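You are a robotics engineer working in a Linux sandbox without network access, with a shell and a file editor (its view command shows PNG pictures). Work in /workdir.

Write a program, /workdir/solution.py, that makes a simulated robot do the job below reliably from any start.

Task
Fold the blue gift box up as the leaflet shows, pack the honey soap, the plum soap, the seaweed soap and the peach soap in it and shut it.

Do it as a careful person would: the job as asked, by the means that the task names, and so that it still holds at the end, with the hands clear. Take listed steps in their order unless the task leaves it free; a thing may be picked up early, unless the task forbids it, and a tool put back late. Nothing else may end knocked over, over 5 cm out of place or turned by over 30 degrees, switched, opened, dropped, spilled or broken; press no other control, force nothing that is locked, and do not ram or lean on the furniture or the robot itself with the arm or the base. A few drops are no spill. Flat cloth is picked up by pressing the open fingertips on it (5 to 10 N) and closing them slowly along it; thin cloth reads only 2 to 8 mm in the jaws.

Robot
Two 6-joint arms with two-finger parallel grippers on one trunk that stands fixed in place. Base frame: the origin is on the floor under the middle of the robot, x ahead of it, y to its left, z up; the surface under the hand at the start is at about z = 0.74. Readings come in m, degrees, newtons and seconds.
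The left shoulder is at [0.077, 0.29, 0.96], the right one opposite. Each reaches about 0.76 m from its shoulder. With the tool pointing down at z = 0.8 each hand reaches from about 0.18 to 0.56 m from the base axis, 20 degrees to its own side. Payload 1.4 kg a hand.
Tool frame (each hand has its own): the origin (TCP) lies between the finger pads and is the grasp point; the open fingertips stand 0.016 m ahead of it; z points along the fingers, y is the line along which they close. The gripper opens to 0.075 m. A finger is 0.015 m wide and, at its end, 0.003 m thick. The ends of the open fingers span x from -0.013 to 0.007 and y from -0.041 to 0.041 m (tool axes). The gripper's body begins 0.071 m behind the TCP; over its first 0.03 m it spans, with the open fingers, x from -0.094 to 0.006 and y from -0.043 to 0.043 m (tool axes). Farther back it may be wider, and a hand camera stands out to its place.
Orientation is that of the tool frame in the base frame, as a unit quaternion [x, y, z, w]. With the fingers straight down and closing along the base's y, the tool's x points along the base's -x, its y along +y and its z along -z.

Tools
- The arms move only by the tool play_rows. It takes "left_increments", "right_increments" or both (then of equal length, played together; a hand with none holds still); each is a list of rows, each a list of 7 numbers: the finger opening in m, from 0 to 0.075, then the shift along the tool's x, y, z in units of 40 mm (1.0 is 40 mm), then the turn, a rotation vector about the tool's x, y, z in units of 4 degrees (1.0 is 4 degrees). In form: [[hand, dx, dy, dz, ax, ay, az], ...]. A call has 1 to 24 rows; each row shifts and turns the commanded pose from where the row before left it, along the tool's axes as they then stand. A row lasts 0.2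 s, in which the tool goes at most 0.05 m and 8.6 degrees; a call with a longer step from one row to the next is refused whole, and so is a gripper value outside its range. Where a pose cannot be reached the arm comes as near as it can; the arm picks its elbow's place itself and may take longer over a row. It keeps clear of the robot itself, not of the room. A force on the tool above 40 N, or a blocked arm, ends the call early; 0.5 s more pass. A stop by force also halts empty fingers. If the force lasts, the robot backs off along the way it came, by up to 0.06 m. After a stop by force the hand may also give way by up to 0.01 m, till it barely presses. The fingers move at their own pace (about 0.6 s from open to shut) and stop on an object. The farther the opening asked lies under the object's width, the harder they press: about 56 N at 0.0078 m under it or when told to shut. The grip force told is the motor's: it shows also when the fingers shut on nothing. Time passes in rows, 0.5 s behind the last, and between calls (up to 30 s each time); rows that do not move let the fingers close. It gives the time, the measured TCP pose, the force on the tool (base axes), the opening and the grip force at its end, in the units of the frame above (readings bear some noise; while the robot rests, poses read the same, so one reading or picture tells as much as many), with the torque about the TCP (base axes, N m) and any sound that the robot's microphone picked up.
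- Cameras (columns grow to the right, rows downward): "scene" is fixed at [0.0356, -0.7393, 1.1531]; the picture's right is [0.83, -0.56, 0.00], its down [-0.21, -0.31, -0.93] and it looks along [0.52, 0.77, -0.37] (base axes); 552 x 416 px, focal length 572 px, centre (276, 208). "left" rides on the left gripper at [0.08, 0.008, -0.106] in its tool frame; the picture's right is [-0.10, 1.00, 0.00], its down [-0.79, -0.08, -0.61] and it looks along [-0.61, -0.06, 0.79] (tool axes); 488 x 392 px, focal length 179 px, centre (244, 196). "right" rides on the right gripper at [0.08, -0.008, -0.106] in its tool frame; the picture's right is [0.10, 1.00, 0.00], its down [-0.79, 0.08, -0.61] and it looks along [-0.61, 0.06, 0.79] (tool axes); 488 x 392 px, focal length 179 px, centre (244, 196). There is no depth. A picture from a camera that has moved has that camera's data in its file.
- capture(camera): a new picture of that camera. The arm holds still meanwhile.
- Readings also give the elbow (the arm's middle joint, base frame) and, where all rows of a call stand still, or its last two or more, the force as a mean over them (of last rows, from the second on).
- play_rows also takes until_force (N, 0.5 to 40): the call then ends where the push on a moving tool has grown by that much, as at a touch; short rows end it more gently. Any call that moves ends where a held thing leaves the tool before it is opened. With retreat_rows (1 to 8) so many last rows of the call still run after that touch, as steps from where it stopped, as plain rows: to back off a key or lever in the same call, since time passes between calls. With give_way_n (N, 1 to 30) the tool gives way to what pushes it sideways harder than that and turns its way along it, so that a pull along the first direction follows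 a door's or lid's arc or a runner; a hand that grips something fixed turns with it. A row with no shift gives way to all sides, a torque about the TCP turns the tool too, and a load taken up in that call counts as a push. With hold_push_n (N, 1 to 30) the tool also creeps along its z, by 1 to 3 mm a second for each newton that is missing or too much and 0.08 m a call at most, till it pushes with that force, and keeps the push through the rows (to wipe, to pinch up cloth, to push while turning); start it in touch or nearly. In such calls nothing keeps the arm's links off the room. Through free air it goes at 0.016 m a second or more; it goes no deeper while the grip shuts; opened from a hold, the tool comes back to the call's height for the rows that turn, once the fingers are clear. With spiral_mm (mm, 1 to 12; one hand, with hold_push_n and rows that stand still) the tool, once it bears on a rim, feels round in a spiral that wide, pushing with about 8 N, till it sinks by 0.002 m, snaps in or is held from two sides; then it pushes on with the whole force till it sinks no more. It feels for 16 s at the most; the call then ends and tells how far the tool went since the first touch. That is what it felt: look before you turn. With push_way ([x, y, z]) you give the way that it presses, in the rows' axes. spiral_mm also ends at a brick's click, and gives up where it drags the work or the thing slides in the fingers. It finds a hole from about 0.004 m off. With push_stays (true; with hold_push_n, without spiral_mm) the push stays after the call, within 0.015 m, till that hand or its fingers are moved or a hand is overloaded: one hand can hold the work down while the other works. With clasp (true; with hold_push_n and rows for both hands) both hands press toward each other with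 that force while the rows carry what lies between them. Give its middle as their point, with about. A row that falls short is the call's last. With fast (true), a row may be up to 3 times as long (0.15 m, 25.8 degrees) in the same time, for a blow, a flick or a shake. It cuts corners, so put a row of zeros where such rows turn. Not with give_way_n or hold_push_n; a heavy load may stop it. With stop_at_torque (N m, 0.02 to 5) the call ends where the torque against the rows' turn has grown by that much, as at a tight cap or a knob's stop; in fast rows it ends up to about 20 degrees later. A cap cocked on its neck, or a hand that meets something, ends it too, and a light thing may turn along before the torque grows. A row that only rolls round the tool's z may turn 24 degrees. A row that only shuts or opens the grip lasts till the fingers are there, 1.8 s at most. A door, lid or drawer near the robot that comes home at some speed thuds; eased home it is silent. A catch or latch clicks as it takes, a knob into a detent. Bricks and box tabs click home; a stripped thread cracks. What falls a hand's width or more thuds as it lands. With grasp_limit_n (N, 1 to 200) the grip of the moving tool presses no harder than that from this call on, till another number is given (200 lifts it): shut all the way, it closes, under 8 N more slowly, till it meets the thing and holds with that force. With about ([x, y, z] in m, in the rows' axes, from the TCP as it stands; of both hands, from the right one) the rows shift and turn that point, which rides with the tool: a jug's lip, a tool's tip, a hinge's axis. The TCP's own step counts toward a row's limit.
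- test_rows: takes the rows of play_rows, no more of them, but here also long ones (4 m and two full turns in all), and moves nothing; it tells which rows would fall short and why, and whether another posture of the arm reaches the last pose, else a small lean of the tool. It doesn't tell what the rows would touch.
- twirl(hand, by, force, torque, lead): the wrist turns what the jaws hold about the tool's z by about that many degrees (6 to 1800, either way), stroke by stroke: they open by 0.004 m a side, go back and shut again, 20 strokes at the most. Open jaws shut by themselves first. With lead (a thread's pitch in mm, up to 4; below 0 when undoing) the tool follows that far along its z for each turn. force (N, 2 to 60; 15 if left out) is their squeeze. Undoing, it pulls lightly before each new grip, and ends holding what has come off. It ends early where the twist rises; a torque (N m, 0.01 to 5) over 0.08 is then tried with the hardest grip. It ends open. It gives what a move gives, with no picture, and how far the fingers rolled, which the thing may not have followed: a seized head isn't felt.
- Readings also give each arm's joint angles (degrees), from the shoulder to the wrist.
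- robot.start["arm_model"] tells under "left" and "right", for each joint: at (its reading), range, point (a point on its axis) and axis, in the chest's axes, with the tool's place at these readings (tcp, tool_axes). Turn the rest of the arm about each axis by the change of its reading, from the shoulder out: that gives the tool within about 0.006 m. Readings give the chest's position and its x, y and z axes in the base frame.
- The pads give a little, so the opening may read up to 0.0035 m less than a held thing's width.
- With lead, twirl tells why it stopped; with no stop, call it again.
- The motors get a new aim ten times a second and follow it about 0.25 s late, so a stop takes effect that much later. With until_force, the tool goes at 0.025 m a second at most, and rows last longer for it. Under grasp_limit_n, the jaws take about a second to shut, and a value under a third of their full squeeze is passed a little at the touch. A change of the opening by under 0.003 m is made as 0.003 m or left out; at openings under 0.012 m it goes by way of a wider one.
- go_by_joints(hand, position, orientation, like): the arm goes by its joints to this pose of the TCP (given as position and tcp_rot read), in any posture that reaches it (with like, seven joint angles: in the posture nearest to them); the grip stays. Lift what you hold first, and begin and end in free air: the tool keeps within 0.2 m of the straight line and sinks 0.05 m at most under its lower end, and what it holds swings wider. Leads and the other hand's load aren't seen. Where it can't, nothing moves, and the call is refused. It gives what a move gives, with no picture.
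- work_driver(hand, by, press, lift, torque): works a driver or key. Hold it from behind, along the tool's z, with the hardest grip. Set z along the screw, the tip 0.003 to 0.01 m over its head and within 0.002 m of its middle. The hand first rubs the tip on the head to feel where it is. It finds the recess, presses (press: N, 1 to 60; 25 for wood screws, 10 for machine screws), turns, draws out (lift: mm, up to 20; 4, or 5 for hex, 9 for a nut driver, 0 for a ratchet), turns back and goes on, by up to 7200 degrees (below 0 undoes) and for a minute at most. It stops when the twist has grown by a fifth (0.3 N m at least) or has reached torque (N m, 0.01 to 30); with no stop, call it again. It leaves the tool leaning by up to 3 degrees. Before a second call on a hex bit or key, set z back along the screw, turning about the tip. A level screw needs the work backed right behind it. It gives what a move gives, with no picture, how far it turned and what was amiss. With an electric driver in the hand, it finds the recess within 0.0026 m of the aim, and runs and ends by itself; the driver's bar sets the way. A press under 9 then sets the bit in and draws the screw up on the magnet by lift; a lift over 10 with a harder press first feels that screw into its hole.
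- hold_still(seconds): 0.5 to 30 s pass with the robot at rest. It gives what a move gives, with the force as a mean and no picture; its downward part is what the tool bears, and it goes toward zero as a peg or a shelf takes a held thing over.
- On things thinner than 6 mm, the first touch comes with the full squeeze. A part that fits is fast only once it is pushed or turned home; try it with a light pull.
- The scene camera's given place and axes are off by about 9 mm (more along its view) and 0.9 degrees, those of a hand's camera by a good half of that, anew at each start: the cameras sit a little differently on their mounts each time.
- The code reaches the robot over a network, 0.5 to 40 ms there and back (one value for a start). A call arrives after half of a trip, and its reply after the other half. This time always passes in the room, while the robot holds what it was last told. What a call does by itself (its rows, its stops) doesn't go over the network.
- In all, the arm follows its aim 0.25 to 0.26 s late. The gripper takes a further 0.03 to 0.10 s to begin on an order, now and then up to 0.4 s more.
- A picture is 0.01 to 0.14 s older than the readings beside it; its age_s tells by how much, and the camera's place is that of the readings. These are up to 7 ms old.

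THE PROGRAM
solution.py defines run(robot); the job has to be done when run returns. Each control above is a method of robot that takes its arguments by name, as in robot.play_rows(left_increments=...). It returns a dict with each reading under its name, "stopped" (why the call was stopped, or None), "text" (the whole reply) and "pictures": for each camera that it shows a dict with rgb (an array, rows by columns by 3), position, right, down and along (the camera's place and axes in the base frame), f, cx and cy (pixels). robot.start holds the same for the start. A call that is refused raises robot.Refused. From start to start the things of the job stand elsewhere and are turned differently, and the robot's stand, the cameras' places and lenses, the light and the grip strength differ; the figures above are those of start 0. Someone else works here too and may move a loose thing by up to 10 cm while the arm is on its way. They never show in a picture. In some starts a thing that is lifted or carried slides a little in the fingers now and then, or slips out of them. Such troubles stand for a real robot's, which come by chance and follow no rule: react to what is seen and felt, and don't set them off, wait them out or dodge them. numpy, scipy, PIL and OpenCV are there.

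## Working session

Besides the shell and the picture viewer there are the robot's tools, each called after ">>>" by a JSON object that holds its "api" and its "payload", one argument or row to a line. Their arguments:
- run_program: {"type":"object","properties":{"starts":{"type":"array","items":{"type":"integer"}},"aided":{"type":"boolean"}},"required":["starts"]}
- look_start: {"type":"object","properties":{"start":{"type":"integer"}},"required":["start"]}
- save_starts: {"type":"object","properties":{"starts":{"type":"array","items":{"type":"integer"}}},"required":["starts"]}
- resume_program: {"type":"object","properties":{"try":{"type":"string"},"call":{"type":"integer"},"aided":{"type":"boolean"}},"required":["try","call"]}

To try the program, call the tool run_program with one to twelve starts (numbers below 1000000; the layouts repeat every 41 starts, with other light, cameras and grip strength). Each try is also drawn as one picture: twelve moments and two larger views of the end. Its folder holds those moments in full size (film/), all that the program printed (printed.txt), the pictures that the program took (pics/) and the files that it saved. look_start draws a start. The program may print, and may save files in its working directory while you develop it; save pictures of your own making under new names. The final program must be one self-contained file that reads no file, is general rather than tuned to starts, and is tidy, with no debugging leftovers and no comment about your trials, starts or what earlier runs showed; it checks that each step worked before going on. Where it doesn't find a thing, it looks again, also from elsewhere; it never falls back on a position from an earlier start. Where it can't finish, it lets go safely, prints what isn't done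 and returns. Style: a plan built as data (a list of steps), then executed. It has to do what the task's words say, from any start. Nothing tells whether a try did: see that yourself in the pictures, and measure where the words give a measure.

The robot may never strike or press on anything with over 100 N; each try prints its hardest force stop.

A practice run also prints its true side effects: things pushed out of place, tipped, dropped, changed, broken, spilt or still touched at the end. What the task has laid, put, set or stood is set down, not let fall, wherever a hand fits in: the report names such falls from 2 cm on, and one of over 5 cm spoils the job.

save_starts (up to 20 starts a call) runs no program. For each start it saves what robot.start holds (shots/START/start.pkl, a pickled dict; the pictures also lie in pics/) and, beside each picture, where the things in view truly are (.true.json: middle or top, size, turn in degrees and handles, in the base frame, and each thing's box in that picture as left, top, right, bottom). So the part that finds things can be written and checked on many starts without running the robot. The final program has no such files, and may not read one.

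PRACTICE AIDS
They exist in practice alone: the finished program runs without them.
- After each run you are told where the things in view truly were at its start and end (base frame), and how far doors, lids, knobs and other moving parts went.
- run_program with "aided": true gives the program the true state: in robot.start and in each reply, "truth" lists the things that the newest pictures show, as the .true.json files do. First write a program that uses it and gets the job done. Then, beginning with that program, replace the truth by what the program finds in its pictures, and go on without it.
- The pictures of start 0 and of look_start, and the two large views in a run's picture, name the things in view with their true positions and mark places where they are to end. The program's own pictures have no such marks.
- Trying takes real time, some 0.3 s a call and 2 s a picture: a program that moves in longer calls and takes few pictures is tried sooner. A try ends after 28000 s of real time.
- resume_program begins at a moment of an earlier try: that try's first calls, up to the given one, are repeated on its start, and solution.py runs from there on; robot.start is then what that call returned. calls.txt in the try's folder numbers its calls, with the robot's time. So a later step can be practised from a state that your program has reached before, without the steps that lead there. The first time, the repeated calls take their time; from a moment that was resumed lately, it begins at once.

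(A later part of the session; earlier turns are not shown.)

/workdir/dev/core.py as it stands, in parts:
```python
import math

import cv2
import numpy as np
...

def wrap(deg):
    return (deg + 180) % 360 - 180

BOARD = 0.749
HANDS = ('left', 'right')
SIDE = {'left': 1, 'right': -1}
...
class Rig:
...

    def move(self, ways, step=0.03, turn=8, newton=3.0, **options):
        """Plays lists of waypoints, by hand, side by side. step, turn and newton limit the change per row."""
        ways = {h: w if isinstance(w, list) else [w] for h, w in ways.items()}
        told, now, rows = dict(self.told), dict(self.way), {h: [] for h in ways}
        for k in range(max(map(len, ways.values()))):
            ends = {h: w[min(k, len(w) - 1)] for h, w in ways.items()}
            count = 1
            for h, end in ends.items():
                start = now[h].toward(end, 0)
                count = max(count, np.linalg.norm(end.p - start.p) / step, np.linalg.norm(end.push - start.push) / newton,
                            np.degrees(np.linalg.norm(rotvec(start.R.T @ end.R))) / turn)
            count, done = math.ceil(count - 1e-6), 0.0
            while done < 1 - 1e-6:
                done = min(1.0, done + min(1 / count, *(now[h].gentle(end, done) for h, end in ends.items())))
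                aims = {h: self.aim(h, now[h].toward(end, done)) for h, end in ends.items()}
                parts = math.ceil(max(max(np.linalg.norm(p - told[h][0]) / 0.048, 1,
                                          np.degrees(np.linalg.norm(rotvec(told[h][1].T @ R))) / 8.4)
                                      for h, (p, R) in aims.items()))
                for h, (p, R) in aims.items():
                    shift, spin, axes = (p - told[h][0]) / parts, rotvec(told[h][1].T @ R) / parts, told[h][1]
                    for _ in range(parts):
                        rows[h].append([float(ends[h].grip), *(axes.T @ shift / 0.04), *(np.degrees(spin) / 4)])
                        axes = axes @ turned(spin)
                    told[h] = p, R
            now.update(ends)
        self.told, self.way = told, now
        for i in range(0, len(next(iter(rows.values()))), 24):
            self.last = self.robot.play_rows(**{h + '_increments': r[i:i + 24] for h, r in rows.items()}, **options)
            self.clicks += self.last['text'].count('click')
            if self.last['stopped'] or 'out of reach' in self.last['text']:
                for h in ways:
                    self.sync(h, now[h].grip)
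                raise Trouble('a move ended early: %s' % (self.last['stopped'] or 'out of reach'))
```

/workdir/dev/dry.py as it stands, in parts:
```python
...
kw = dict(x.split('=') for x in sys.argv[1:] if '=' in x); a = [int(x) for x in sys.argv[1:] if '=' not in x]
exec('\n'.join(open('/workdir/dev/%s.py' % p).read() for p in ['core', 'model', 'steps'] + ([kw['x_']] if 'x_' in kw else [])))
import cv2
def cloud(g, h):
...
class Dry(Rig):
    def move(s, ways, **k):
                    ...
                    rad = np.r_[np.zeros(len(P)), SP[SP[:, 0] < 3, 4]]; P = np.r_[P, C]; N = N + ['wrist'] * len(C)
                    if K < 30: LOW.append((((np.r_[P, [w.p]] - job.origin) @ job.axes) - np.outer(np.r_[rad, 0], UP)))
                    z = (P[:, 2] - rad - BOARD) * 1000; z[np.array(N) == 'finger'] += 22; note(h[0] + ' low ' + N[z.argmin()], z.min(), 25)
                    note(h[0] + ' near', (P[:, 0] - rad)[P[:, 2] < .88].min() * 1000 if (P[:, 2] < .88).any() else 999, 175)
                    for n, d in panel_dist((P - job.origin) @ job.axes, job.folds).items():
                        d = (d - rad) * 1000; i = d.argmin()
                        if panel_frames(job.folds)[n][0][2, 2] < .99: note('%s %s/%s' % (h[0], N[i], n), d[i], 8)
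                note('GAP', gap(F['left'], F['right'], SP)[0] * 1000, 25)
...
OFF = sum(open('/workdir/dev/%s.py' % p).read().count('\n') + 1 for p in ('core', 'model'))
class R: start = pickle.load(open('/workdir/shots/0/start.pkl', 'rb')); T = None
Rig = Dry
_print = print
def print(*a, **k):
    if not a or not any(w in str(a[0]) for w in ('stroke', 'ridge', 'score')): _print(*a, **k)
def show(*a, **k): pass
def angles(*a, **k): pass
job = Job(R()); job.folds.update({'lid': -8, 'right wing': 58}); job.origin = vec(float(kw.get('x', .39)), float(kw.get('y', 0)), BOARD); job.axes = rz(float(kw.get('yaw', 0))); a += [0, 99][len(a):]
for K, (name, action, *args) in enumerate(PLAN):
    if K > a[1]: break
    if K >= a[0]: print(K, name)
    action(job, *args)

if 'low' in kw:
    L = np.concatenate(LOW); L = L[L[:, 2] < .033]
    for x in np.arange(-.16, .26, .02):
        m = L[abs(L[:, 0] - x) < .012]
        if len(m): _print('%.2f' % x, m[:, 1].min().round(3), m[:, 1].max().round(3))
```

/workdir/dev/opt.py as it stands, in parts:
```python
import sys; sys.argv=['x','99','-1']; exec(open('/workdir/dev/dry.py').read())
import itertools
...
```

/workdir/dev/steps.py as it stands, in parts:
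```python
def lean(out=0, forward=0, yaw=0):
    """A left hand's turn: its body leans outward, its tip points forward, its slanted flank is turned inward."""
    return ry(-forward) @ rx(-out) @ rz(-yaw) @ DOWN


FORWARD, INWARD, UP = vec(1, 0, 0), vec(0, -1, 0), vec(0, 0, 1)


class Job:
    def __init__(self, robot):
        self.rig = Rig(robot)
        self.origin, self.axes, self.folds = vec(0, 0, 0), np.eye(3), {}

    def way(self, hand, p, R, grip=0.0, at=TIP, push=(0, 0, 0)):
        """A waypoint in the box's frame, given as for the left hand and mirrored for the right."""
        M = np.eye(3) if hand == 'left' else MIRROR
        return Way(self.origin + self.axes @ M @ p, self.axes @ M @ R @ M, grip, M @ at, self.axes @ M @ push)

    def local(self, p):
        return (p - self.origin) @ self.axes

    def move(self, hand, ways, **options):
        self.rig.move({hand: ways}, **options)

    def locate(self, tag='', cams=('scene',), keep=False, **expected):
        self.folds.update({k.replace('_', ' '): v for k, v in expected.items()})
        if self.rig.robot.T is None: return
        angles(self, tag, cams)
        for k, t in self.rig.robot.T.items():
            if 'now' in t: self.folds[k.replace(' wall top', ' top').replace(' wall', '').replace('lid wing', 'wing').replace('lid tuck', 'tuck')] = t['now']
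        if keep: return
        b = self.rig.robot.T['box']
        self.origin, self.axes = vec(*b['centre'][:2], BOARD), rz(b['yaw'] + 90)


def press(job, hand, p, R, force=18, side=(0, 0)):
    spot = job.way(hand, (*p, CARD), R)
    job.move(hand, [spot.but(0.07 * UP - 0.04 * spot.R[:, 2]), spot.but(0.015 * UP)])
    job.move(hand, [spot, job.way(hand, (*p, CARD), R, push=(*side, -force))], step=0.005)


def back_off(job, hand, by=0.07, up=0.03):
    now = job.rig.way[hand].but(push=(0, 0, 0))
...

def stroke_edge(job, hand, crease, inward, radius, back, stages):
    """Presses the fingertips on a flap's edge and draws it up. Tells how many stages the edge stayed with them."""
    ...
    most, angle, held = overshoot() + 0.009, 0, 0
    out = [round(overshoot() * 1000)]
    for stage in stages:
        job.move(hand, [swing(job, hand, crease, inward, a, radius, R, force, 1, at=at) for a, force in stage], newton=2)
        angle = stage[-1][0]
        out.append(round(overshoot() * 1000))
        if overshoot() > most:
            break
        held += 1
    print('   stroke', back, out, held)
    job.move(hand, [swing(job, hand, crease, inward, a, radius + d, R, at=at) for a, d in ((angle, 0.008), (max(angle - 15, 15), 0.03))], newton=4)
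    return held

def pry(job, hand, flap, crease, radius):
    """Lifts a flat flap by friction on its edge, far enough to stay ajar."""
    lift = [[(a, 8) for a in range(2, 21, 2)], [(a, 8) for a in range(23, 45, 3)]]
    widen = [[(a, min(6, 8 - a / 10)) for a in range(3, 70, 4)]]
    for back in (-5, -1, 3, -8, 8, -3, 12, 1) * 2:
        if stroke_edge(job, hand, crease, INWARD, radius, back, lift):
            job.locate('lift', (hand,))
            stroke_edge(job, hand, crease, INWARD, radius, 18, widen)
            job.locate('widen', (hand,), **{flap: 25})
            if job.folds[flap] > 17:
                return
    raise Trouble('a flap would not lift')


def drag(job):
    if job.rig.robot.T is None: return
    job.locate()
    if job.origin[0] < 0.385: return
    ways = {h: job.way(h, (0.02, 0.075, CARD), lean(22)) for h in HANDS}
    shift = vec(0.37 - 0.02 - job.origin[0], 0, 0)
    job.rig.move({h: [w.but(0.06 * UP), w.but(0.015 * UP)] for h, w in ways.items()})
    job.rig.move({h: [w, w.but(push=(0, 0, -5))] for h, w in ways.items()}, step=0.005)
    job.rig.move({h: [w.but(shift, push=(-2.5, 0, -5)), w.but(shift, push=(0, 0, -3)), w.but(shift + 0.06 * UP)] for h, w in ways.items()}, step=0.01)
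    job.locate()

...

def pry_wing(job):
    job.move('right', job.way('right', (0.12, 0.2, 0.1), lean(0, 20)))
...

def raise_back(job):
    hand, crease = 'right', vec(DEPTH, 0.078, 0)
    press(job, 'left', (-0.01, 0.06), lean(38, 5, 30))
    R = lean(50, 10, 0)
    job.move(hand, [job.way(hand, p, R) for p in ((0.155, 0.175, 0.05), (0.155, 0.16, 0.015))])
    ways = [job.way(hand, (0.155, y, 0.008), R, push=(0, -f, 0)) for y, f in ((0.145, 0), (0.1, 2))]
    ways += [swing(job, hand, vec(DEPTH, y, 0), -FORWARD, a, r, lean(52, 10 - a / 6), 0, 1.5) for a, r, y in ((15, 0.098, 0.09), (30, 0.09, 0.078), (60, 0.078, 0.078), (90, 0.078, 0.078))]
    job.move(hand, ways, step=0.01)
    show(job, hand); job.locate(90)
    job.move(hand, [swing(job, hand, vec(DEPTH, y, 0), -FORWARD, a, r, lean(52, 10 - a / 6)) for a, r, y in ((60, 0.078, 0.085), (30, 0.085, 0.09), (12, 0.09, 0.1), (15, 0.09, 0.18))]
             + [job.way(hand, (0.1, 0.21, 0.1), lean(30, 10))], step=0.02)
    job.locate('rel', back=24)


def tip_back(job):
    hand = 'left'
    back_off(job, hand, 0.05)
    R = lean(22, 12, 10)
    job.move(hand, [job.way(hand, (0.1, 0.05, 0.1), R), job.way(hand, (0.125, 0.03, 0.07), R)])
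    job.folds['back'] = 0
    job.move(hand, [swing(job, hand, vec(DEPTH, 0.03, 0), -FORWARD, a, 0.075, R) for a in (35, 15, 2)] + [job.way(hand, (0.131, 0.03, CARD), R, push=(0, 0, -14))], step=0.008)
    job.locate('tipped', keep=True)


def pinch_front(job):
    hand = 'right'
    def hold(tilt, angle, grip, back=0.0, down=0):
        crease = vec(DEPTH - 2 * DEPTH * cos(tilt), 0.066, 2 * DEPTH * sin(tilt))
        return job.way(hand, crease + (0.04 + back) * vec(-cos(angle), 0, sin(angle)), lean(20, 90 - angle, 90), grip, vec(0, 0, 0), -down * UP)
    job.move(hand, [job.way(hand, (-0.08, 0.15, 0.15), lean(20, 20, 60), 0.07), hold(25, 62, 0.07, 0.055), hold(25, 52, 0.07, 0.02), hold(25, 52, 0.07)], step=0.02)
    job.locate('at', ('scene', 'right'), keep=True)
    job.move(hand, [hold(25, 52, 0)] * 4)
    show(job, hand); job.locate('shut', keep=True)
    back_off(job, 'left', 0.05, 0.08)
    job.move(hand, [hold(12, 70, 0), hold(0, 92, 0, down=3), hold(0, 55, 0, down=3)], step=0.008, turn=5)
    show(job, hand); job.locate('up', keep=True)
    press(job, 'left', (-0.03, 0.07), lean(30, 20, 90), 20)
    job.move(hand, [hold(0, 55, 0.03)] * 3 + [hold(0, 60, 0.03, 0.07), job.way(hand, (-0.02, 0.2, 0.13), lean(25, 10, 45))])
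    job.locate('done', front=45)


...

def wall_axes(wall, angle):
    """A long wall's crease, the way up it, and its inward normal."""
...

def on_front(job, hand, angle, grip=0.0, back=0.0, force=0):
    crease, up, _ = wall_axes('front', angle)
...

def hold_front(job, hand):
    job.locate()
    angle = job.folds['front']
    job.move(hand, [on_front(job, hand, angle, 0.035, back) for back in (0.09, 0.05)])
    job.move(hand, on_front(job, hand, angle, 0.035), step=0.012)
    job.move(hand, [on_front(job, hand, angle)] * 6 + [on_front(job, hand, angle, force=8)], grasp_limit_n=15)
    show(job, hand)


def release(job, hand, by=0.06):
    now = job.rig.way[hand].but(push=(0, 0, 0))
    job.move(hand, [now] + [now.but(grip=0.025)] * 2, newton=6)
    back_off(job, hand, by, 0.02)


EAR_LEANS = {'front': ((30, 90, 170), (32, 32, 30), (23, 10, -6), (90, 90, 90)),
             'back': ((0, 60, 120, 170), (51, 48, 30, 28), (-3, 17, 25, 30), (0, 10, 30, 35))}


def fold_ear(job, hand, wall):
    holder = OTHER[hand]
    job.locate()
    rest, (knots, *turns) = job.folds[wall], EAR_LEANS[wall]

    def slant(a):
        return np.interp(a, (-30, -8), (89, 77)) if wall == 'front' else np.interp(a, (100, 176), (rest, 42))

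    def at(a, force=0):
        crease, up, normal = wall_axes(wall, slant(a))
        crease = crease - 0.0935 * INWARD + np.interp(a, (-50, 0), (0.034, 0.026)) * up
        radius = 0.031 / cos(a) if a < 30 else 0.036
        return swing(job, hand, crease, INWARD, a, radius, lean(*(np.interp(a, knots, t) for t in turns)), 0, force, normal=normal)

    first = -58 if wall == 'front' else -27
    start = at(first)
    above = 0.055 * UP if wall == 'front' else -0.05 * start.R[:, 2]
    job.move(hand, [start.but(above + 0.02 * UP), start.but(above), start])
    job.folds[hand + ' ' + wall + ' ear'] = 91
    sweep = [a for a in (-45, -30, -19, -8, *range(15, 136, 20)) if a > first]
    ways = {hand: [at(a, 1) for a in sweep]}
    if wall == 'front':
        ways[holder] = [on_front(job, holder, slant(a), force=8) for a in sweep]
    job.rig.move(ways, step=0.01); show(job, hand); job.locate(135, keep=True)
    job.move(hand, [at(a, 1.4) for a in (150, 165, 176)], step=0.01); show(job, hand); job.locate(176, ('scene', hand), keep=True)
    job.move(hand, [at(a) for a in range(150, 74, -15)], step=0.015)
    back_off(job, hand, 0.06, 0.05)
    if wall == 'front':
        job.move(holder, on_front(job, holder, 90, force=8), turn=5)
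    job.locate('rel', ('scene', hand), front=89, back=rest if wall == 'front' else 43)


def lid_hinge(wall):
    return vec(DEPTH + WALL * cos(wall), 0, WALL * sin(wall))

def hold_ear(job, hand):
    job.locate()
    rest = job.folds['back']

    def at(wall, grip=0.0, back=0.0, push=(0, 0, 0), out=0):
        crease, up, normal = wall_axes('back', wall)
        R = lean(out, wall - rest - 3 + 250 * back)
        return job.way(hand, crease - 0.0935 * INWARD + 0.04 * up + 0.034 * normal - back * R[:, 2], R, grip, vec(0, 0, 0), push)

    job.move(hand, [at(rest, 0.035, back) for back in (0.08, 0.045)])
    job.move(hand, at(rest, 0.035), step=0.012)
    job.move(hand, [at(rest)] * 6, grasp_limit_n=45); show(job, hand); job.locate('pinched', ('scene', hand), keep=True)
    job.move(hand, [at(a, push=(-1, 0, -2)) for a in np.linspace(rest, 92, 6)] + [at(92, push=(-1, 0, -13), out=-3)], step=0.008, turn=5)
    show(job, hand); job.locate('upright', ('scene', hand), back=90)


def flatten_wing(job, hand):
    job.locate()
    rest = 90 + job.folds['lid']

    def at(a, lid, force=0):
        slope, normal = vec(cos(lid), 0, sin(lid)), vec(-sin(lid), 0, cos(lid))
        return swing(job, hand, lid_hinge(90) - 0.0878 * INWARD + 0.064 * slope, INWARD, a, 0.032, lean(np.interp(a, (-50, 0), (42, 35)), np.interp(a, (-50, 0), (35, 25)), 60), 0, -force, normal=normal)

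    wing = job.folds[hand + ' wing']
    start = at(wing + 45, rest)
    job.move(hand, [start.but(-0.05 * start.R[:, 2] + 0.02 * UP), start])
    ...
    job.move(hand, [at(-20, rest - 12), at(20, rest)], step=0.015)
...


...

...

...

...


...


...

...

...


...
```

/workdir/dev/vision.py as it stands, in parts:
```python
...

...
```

```bash
cd /workdir; python3 - <<'E'
s=open('dev/core.py').read()
i=s.index("    def move(self")
s=s[:i]+'''    def move(self, ways, step=0.03, turn=8, newton=3.0, **options):
        """Goes through lists of waypoints, by hand, side by side. step, turn and newton limit the change per row."""
        ways = {h: w if isinstance(w, list) else [w] for h, w in ways.items()}
        now, aims = dict(self.way), []
        for k in range(max(map(len, ways.values()))):
            ends = {h: w[min(k, len(w) - 1)] for h, w in ways.items()}
            count = 1
            for h, end in ends.items():
                start = now[h].toward(end, 0)
                count = max(count, np.linalg.norm(end.p - start.p) / step, angle_between(start.R, end.R) / turn,
                            np.linalg.norm(end.push - start.push) / newton)
            count, done = math.ceil(count - 1e-6), 0.0
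            while done < 1 - 1e-6:
                done = min(1.0, done + min(1 / count, *(now[h].gentle(end, done) for h, end in ends.items())))
                aims.append({h: (*self.aim(h, now[h].toward(end, done)), float(end.grip)) for h, end in ends.items()})
            now.update(ends)
        self.way = now
        while aims:
            aims = self.play(aims, options)

    def play(self, aims, options):
        """Plays one call's worth of rows toward these aims and returns the aims that are left."""
        rows, reached = {h: [] for h in aims[0]}, [0]
        while reached[-1] < len(aims) and len(reached) <= 24:
            aim = aims[reached[-1]]
            parts = math.ceil(max(max(1, np.linalg.norm(p - self.told[h][0]) / 0.048, angle_between(self.told[h][1], R) / 8.4)
                                  for h, (p, R, _) in aim.items()))
            for h, (p, R, grip) in aim.items():
                at, axes = self.told[h]
                shift, spin = (p - at) / parts, rotvec(axes.T @ R) / parts
                rows[h].append([grip, *(axes.T @ shift / 0.04), *(np.degrees(spin) / 4)])
                self.told[h] = at + shift, axes @ turned(spin)
            reached.append(reached[-1] + (parts == 1))
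        self.last = self.robot.play_rows(**{h + '_increments': r for h, r in rows.items()}, **options)
        self.clicks += self.last['text'].count('click')
        stop = self.last['stopped'] or ('out of reach' if 'out of reach' in self.last['text'] else '')
        if 'held thing' in stop:
            self.told.update({h: self.reading(h) for h in rows})
            return aims[reached[int(re.search(r'row (\\d+)', stop).group(1))]:]
        if stop:
            for h in rows:
                self.sync(h, self.way[h].grip)
            raise Trouble('a move ended early: ' + stop)
        return aims[reached[-1]:]
'''
s=s.replace("import math\n","import math\nimport re\n")
s=s.replace("def wrap(deg):","def angle_between(A, B):\n    return np.degrees(np.linalg.norm(rotvec(A.T @ B)))\n\n\ndef wrap(deg):")
s=s.replace("BOARD = 0.749\n","BOARD, TABLE = 0.749, 0.74\n")
open('dev/core.py','w').write(s)

s=open('dev/vision.py').read()
s=s.replace("PLAY = {'left': np.repeat((0.0015, 0.35), 3), 'right': np.repeat((0.0015, 0.35), 3),","PLAY = {'left': np.repeat((0.0012, 0.3), 3), 'right': np.repeat((0.0012, 0.3), 3),")
i=s.index("    def lying(self")
s=s[:i]+'''    def lying(self, floors=(BOARD, TABLE)):
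        """Where the soap lies on one of these levels (x, y, yaw, level), or None."""
        def pose(x):
            return vec(*x[:2], x[3] + 0.009), rz(x[2])

        fits = []
        for floor in floors:
            guesses = [vec(x + 0.018 * cos(a), y + 0.018 * sin(a), a, floor)
                       for x, y in self.patches(floor + 0.012) for a in range(0, 360, 30)]
            guesses.sort(key=lambda x: -self.match(*pose(x))[0])
            fits += [self.refine(pose, x, (0.004, 0.004, 10, 0)) for x in guesses[:3]]
        _, quality, x = max(fits, key=lambda f: f[0], default=(0, 0, None))
        return x if quality > 0.2 else None

    def patches(self, z):
        """Where the largest patches of the soap's colour would be at that height."""
        for view, evidence in zip(self.views, self.evidence):
            _, _, sizes, middles = cv2.connectedComponentsWithStats((evidence > 0).astype(np.uint8))
            for k in np.argsort(-sizes[1:, cv2.CC_STAT_AREA])[:6] + 1:
                ray = view.rays(middles[k])
                x, y, _ = view.p + ray * (z - view.p[2]) / min(ray[2], -1e-3)
                if sizes[k, cv2.CC_STAT_AREA] > 15 and 0.15 < x < 0.78 and abs(y) < 0.65:
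                    yield x, y
'''
s=s.replace('''def ground_grid(z=BOARD, gap=0.004):
    x, y = np.meshgrid(np.arange(0.1, 0.85, gap), np.arange(-0.65, 0.65, gap), indexing='ij')
    return np.dstack([x, y, np.full_like(x, z)])
''','''CELL = 0.004
GROUND = np.dstack(np.meshgrid(np.arange(0.1, 0.85, CELL), np.arange(-0.65, 0.65, CELL), BOARD, indexing='ij'))
OUTLINE = np.array([(x, y, 0) for panel in PANELS.values() for x, y in panel[3]])


def draw_blank(cells, corner, origin, yaw):
    """Marks the flat blank in a map of cells that begins at that corner."""
    for panel in PANELS.values():
        outline = (np.array(panel[3]) @ rz(yaw)[:2, :2].T + origin[:2] - corner[:2]) / CELL
        cv2.fillPoly(cells, [outline[:, ::-1].round().astype(np.int32)], 1)
    return cells
''')
i=s.index("def find_blank"); j=s.index("# The soaps")
s=s[:i]+'''def find_blank(views):
    """Where the flat blank lies, roughly, by the blue on the board's level: x, y, yaw."""
    blue, seen = 0, 0.5
    for view in views:
        blueness, _, free = view.ground()
        blue, seen = blue + np.where(blueness > BLUE, 1, -1) * free, seen + free
    evidence = np.pad(blue / seen, 75).astype(np.float32)

    def best_place(yaw):
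        shape = draw_blank(np.zeros((151, 151), np.float32), vec(0, 0), vec(75, 75) * CELL, yaw)
        score = cv2.matchTemplate(evidence, 2 * shape - cv2.dilate(shape, np.ones((11, 11))), cv2.TM_CCORR)
        return score.max(), *GROUND[np.unravel_index(score.argmax(), score.shape)][:2], yaw

    return max(map(best_place, range(-180, 180, 3)))[1:]


def board_end(view, middle):
    """How far ahead the dark board reaches, behind that point on it; 0 if the picture does not tell."""
    blueness, light, free = view.ground()
    ahead, aside = np.moveaxis(GROUND - middle, 2, 0)[:2]
    bare = (free > 0.99) & (blueness < BLUE) & (abs(aside) < 0.3)
    if not (bare & (abs(ahead) < 0.15)).any():
        return 0
    bright = bare & (ahead > 0) & (light > np.median(light[bare & (abs(ahead) < 0.15)]) + 0.3)
    rows = np.flatnonzero(bright.sum(1) > 0.3 * bare.sum(1) + 8)
    return GROUND[rows[0], 0, 0] if len(rows) else 0


'''+s[j:]
s=s.replace('''    def sample(self, pixels, image=None):
        return cv2.remap(self.layers if image is None else image, pixels.astype(np.float32), None, cv2.INTER_LINEAR)
''','''    def sample(self, pixels):
        return cv2.remap(self.layers, pixels.astype(np.float32), None, cv2.INTER_LINEAR)

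    def ground(self):
        """Blueness, light and whether it is in sight, for each cell of the board's level."""
        return np.moveaxis(self.sample(self.project(GROUND)), 2, 0)
''')
s=s.replace("for step in np.r_[np.diag(steps), -np.diag(steps)]]","for step in np.r_[np.diag(steps), -np.diag(steps)] if step.any()]")
open('dev/vision.py','w').write(s)

old=open('dev/steps_v1.py').read()
def fn(name):
    i=old.index('def %s('%name); j=old.index('\n\n\n',i); return old[i:j]+'\n\n\n'
new='''

def lean(out=0, forward=0, yaw=0):
    """A left hand's turn: its body leans outward, its tip points forward, its slanted flank is turned inward."""
    return ry(-forward) @ rx(-out) @ rz(-yaw) @ DOWN


FORWARD, INWARD, UP = vec(1, 0, 0), vec(0, -1, 0), vec(0, 0, 1)
WORKPLACE = vec(0.385, 0, BOARD)
OPEN = 0.075


def sided(hand, origin, axes, p, R, grip=0.0, at=TIP, push=(0, 0, 0)):
    """A waypoint in that frame, given as for the left hand and mirrored for the right."""
    M = np.eye(3) if hand == 'left' else MIRROR
    return Way(origin + axes @ M @ p, axes @ M @ R @ M, grip, M @ at, axes @ M @ push)


def at_workplace(hand, p, R, grip=0.0):
    return sided(hand, WORKPLACE, np.eye(3), p, R, grip)


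class Job:
    """The robot and what it knows of the box."""

    def __init__(self, robot):
        self.rig, self.sight = Rig(robot), Sight()
        self.far, self.slots = 0.0, [0.061, 0.0203, -0.0203, -0.061]

    def way(self, hand, *args, **named):
        """A waypoint in the box's frame."""
        return sided(hand, *self.sight.pose(), *args, **named)

    def local(self, p):
        origin, axes = self.sight.pose()
        return (p - origin) @ axes

    def move(self, hand, ways, **options):
        self.rig.move({hand: ways}, **options)

    def view(self, camera):
        self.rig.last = self.rig.robot.capture(camera=camera)
        view = View(self.rig, camera, self.rig.last['pictures'][camera])
        view.place(self.sight.errors[camera])
        view.mask_arms()
        return view

    def look(self, folds=(), moved=0.01):
        """Finds the box again. folds tells, for those that were worked, the angle to expect and the range to search."""
        sight, folds, views = self.sight, dict(folds), [self.view(camera) for camera in CAMERAS]
        doubt = np.r_[moved, moved, 300 * moved, [10 if fold in folds else 2 for fold in FOLDS]]
        for fold, (angle, *_) in folds.items():
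            sight[fold] = angle
        sight.fit(views, doubt, (24, 16, 10, 6))
        for fold, (_, *limits) in folds.items():
            if limits:
                sight.scan(views, fold, [sight[fold], *range(*limits, 3)])
        sight.fit(views, doubt, (8, 6, 4, 3))
        expected, shown, _ = sight.support(views).sum(1)
        if shown < 0.5 * expected:
            raise Trouble('the box is not where it was expected')
        return views

    def expect(self, fold, low, high):
        if not low <= self.sight[fold] <= high:
            raise Trouble('the %s stands at %.0f degrees' % (fold, self.sight[fold]))

    def pinch(self, hand, way, force, thickest=0.004):
        """Shuts the fingers and makes sure that card is between them."""
        self.move(hand, [way.but(grip=0)] * 6, grasp_limit_n=force)
        if not 0.0005 < self.rig.opening(hand) < thickest:
            raise Trouble('the %s hand missed the card' % hand)


# Getting ready
SURVEY = [((0.0, 0.15, 0.2), (10, 28, 0)), ((0.07, 0.12, 0.12), (25, 35, 45)), ((-0.01, 0.1, 0.1), (35, 10, 90)),
          ((0.05, 0.15, 0.13), (45, 30, 60)), ((0.0, 0.2, 0.1), (55, 12, 0)), ((0.0, 0.13, 0.13), (20, 50, 20)),
          ((0.04, 0.18, 0.09), (-3, 18, 30)), ((-0.02, 0.1, 0.08), (25, 0, 60))]


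def survey(job):
    """Looks at the flat blank from many sides. That finds it, and tells the errors of the cameras and arms."""
    sight, doubt, views = job.sight, np.r_[0.02, 0.02, 5, [0.01] * len(FOLDS)], []
    for p, turn in SURVEY:
        job.rig.move({hand: at_workplace(hand, p, lean(*turn), OPEN) for hand in HANDS}, step=0.04)
        views += [job.view(camera) for camera in (HANDS if views else CAMERAS)]
    for first in (3, 7, len(views)):
        sight.box[:3] = find_blank(views[:first])
        for count in (first, len(views)):
            sight.fit(views[:count], doubt, (24, 24, 16, 16, 10, 6, 4, 3, 3), calibrate=True)
        expected, shown, _ = sight.support(views).sum(1)
        if shown > 0.8 * expected + 200:
            break
    else:
        raise Trouble('the blank is not to be seen')
    for hand in HANDS:
        job.rig.arm[hand].errors = sight.errors[hand][6:]
        job.rig.sync(hand, OPEN)
    origin, axes = sight.pose()
    corners = origin + OUTLINE @ axes.T
    job.far = max(corners[:, 0].max(), np.median([board_end(view, corners.mean(0)) for view in views[:5]])) + 0.012


PIVOT, NEAREST = vec(0.046, 0, 0), 0.185


def course(job, flat=True):
    """The places (origin, yaw) that take the box to the workplace, clear of the robot and of what stands behind the board."""
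    origin, axes = job.sight.pose()
    start, first, places = origin + axes @ PIVOT, wrap(job.sight.box[2]), []
    for part in np.linspace(0, 1, 3 + int(abs(first) / 9)):
        yaw = first * (1 - part)
        origin = start + part * (WORKPLACE + PIVOT - start) - rz(yaw) @ PIVOT
        if part and flat:
            reach = OUTLINE @ rz(yaw)[0]
            origin[0] = min(max(origin[0], NEAREST - reach.min()), job.far - reach.max())
        places.append((origin, yaw))
    return places


def slide(job, flat=True):
    """Slides and turns the box to the workplace under two fingertips."""
    for _ in range(9):
        places = course(job, flat)
        (origin, yaw), goal = places[0], places[-1][0]
        if abs(yaw) < 2 and np.linalg.norm(goal - origin) < 0.007:
            return
        places = [place for place in places if abs(place[1] - yaw) < 50]
        half = rz(-(yaw + places[-1][1]) / 2)
        R = lean(27, 15, 45) if flat else lean(33, 5, 90)
        spots = {h: PIVOT + half @ (-0.022, 0.064 * SIDE[h], CARD) for h in HANDS}
        drag(job, {h: [at_workplace(h, vec(0, 0, 0), R).but(p=o + rz(a) @ spots[h]) for o, a in places] for h in HANDS})
        job.sight.box[:3] = *places[-1][0][:2], places[-1][1]
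        job.rig.move({h: job.rig.way[h].but(0.07 * UP + (0, 0.04 * SIDE[h], 0)) for h in HANDS})
        job.look(moved=0.02)
    raise Trouble('the box would not slide into place')


def drag(job, paths):
    rig, down = job.rig, -5 * UP
    rig.move({h: [p[0].but(0.08 * UP - 0.02 * p[0].R[:, 2]), p[0].but(0.015 * UP)] for h, p in paths.items()})
    rig.move({h: [p[0], p[0].but(push=down)] for h, p in paths.items()}, step=0.005)
    rig.move({h: [b.but(push=down + 2 * (b.p - a.p) / max(np.linalg.norm(b.p - a.p), 0.004)) for a, b in zip(p, p[1:])]
              for h, p in paths.items()}, step=0.012)
    for _ in range(3):
        rig.move({h: rig.way[h].but((p[-1].p - rig.point(h)) * (0.9, 0.9, 0)) for h, p in paths.items()})
    rests = {h: p[-1].but((rig.point(h) - p[-1].p) * (1, 1, 0)) for h, p in paths.items()}
    rig.move({h: [w.but(push=down), w, w.but(0.03 * UP)] for h, w in rests.items()})


def view_side(job, hand, shift=(0, 0, 0)):
    job.move(hand, at_workplace(hand, vec(0.02, 0.3, 0.17) + shift, lean(8, 24, 10), OPEN), step=0.04)
    return job.view(hand)


def needed_ground(job, flat):
    """The cells where no soap's middle may lie: where the blank will pass, and where the hands come low."""
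    taken = np.zeros(GROUND.shape[:2], np.uint8)
    places = course(job) if flat else [(job.sight.pose()[0], 0)]
    for origin, yaw in places:
        draw_blank(taken, GROUND[0, 0], origin, yaw)
    x, y = np.moveaxis(GROUND - places[-1][0], 2, 0)[:2]
    hands = (abs(x) < 0.07) & (abs(y) < 0.335) | (x < (0.23 if flat else 0)) & (abs(y) < 0.275)
    return hands | (cv2.distanceTransform(1 - taken, cv2.DIST_L2, 5) * CELL < 0.045)


def cell_of(p):
    return tuple(((p[:2] - GROUND[0, 0, :2]) / CELL).round().astype(int))


def make_room(job, hand, flat=True):
    """Sets the soaps aside that lie in the way on this hand's side."""
    needed = needed_ground(job, flat)
    for _ in range(5):
        view = view_side(job, hand)
        soaps = {name: SoapFinder([view], name).lying([BOARD]) for name in SOAPS}
        soaps = {name: x for name, x in soaps.items() if x is not None and x[1] * SIDE[hand] > 0}
        name = next((name for name, x in soaps.items() if needed[cell_of(x)]), None)
        if name is None:
            return
        _, light, free = view.ground()
        even = cv2.dilate(light, np.ones((19, 19))) - cv2.erode(light, np.ones((19, 19)))
        cost = np.linalg.norm(GROUND[..., :2] - (0.42, 0.3 * SIDE[hand]), axis=2) + 0.2 * np.clip(even - 0.15, 0, 0.5)
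        cost += 0.3 * (free < 0.99) + cv2.dilate(needed.astype(np.float32), np.ones((7, 7)))
        for other in soaps.keys() - {name}:
            cost += np.linalg.norm(GROUND[..., :2] - soaps[other][:2], axis=2) < 0.095
        spot = GROUND[np.unravel_index(cost.argmin(), cost.shape)]
        put = Way(spot + 0.004 * UP, at_workplace(hand, spot, lean(0, 0, 20)).R, at=PAD)
        if pick(job, hand, name, soaps[name], [view], [put]):
            job.move(hand, put.but(0.06 * UP))
            set_down(job, hand, put.but((TABLE - BOARD) * UP), OPEN)
    raise Trouble('the soaps could not be set aside')


PAD = vec(-0.003, 0, 0.016)


def grips(job, hand, soap, puts):
    """Of the ways to take a soap by its ends and put it as in one of puts, the one with most room in the joints."""
    def options():
        for put in puts:
            for flip in (0, 180):
                spin = wrap(soap[2] + flip - math.degrees(math.atan2(put.R[1, 1], put.R[0, 1])))
                take = Way(vec(*soap[:2], soap[3] + 0.004), rz(spin) @ put.R, OPEN, PAD)
                room = job.rig.margin(hand, [take.but(0.07 * UP), take, put.but(0.08 * UP), put])
                yield min(20, room) + 30 * -take.R[2, 2] - 0.01 * abs(spin), take, put
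    return max(options(), key=lambda option: option[0])[1:]


def pick(job, hand, name, soap, views, puts):
    """Takes a soap up. Returns the one of puts that suits the grip, or None if the soap is not in hand."""
    for _ in range(3):
        take, put = grips(job, hand, soap, puts)
        job.move(hand, take.but(0.07 * UP))
        view = job.view(hand)
        before, soap = soap, SoapFinder([view], name).lying([soap[3]])
        if soap is None:
            return None
        if np.linalg.norm(soap[:2] - before[:2]) < 0.02:
            both = SoapFinder(views + [view], name).lying()
            soap = soap if both is None else both
            break
        views = [view]
    take, put = grips(job, hand, soap, puts)
    follow(job, hand, [take.but(0.035 * UP), take])
    take = job.rig.way[hand]
    job.move(hand, [take.but(grip=0)] * 6, grasp_limit_n=15)
    job.move(hand, take.but(0.075 * UP, grip=0), step=0.015)
    return put if holds_soap(job, hand) else None


def holds_soap(job, hand):
    return 0.047 < job.rig.opening(hand) < 0.058


def set_down(job, hand, put, opening):
    job.move(hand, [put, put.but(push=-2 * UP)])
    rest = put.but((job.rig.point(hand) - put.p) * UP, grip=opening)
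    job.move(hand, [rest] * 3 + [rest.but(0.08 * UP)])


# Folding
'''
new+=fn('press')+fn('back_off')+fn('bear')+'''def park(job, *hands):
    """Takes hands aside, to where their cameras see the box."""
    job.rig.move({hand: at_workplace(hand, (-0.02, 0.21, 0.15), lean(25, 12, 65)) for hand in hands})


'''+fn('follow')+fn('swing')+fn('stroke_edge').replace("    out = [round(overshoot() * 1000)]\n","").replace("        out.append(round(overshoot() * 1000))\n","").replace("    print('   stroke', back, out, held)\n","")
new+='''def pry(job, hand, flap, crease, radius):
    """Lifts a flat flap by friction on its edge, far enough to stay ajar."""
    lift = [[(a, 8) for a in range(2, 21, 2)], [(a, 8) for a in range(23, 45, 3)]]
    widen = [[(a, min(6, 8 - a / 10)) for a in range(3, 70, 4)]]
    for back in (-5, -1, 3, -8, 8, -3, 12, 1) * 2:
        lifted = stroke_edge(job, hand, crease, INWARD, radius, back, lift)
        if lifted:
            stroke_edge(job, hand, crease, INWARD, radius, 18, widen)
        job.move(hand, job.way(hand, crease - (radius + 0.025) * INWARD + 0.06 * UP, lean(15, 20)))
        job.look({flap: (25 if lifted else 0, 0, 70)}, moved=0.004)
        if job.sight[flap] > 17:
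            return
    raise Trouble('the %s would not lift' % flap)


def pry_side(job, hand):
    park(job, hand)
    press(job, OTHER[hand], (0.0, 0.0), lean(38, 0, 30), 20, side=(0, -4))
    pry(job, hand, hand + ' inner', vec(0, 0.1606, 0), 0.06)
    back_off(job, OTHER[hand])
    park(job, OTHER[hand])


'''+fn('pry_wing')+'''def raise_back(job):
    hand = 'right'

    def under(angle, radius, y, force=0):
        return swing(job, hand, vec(DEPTH, y, 0), -FORWARD, angle, radius, lean(52, 10 - angle / 6), 0, force)

    press(job, 'left', (-0.01, 0.06), lean(38, 5, 30))
    R = lean(50, 10, 0)
    job.move(hand, [job.way(hand, p, R) for p in ((0.155, 0.175, 0.05), (0.155, 0.16, 0.015))])
    job.move(hand, [job.way(hand, (0.155, y, 0.008), R, push=(0, -f, 0)) for y, f in ((0.145, 0), (0.1, 2))]
             + [under(*a, 1.5) for a in ((15, 0.098, 0.09), (30, 0.09, 0.078), (60, 0.078, 0.078), (90, 0.078, 0.078))], step=0.01)
    job.move(hand, [under(*a) for a in ((60, 0.078, 0.085), (30, 0.085, 0.09), (12, 0.09, 0.1), (15, 0.09, 0.18))]
             + [job.way(hand, (0.1, 0.21, 0.1), lean(30, 10))], step=0.02)
    park(job, hand)
    job.look({'back': (24, 0, 50), 'lid': (-5, -15, 30), 'right wing': (45, 0, 90)})
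    job.expect('back', 14, 45)


def pinch_front(job):
    """Pressing the raised back wall down tips the front up. It is taken there and bent, so that it stays ajar."""
    hand, tilt, R = 'right', job.sight['back'], lean(22, 12, 10)

    def hold(tilt, angle, grip, back=0.0, down=0):
        crease = vec(DEPTH - 2 * DEPTH * cos(tilt), 0.066, 2 * DEPTH * sin(tilt))
        p = crease + (0.04 + back) * vec(-cos(angle), 0, sin(angle))
        return job.way(hand, p, lean(20, 90 - angle, 90), grip, vec(0, 0, 0), -down * UP)

    back_off(job, 'left', 0.05)
    job.move('left', [job.way('left', (0.1, 0.05, 0.1), R), job.way('left', (0.125, 0.03, 0.07), R)])
    job.move('left', [swing(job, 'left', vec(DEPTH, 0.03, 0), -FORWARD, a, 0.075, R) for a in (tilt + 11, 15, 2)]
             + [job.way('left', (0.131, 0.03, CARD), R, push=-14 * UP)], step=0.008)
    job.move(hand, [job.way(hand, (-0.07, 0.15, 0.15), lean(20, 20, 70), 0.07), hold(tilt, 62, 0.07, 0.055),
                    hold(tilt, 52, 0.07, 0.02), hold(tilt, 52, 0.07)], step=0.02)
    job.pinch(hand, hold(tilt, 52, 0), 60)
    back_off(job, 'left', 0.05, 0.08)
    job.move(hand, [hold(tilt / 2, 70, 0), hold(0, 92, 0, down=3), hold(0, 55, 0, down=3)], step=0.008, turn=5)
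    job.look({'front': (58, 30, 90), 'back': (tilt, 0, 50), 'lid': (job.sight['lid'],)}, moved=0.015)
    press(job, 'left', (-0.03, 0.07), lean(30, 20, 90), 20)
    now = job.rig.way[hand].but(grip=0.03)
    job.move(hand, [now] * 3 + [hold(0, 60, 0.03, 0.07), job.way(hand, (-0.02, 0.2, 0.13), lean(25, 10, 65))])
    job.look({'front': (45, 0, 90)}, moved=0.005)
    job.expect('front', 28, 70)


def fold_back(job):
    hand = 'right'

    def arc(points, force, step=0.012):
        job.move(hand, [swing(job, hand, vec(DEPTH, 0.072, 0), -FORWARD, a, r, lean(50, np.interp(a, (10, 70), (5, -6))), 0, force)
                        for a, r in points], step=step)

    job.move(hand, [job.way(hand, p, lean(50, 5)) for p in ((0.11, 0.2, 0.09), (0.135, 0.17, 0.015), (0.135, 0.13, 0.012))])
    arc(((20, 0.08), (40, 0.078), (60, 0.076), (80, 0.07), (95, 0.06), (110, 0.052), (125, 0.048), (140, 0.046)), 3)
    arc([(a, 0.05) for a in (125, 110)], 0)
    bear(job, 'left', 2)
    arc([(a, 0.055) for a in range(95, 49, -15)], 0)
    job.move(hand, job.way(hand, (0.1, 0.2, 0.07), lean(50, 0)))
    back_off(job, 'left', 0.06, 0.03)
    park(job, *HANDS)
    job.look({'back': (70, 20, 100), 'lid': (-8, -15, 50), 'front': (job.sight['front'], 20, 90), 'right wing': (job.sight['right wing'], 0, 90)})
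    job.expect('back', 50, 95)


def fold_front(job):
    hand, crease = 'right', vec(-DEPTH, 0.05, 0)

    def edge(a):
        return job.way(hand, crease + 0.06 * vec(-cos(a), 0, sin(a)) + vec(-0.003, 0, -0.014), lean(27, 13, 90), push=1.5 * FORWARD)

    def face(a, force=0):
        return swing(job, hand, crease, FORWARD, a, 0.048, lean(27, np.interp(a, (90, 130), (13, 8)), 90), 0, force)

    park(job, hand)
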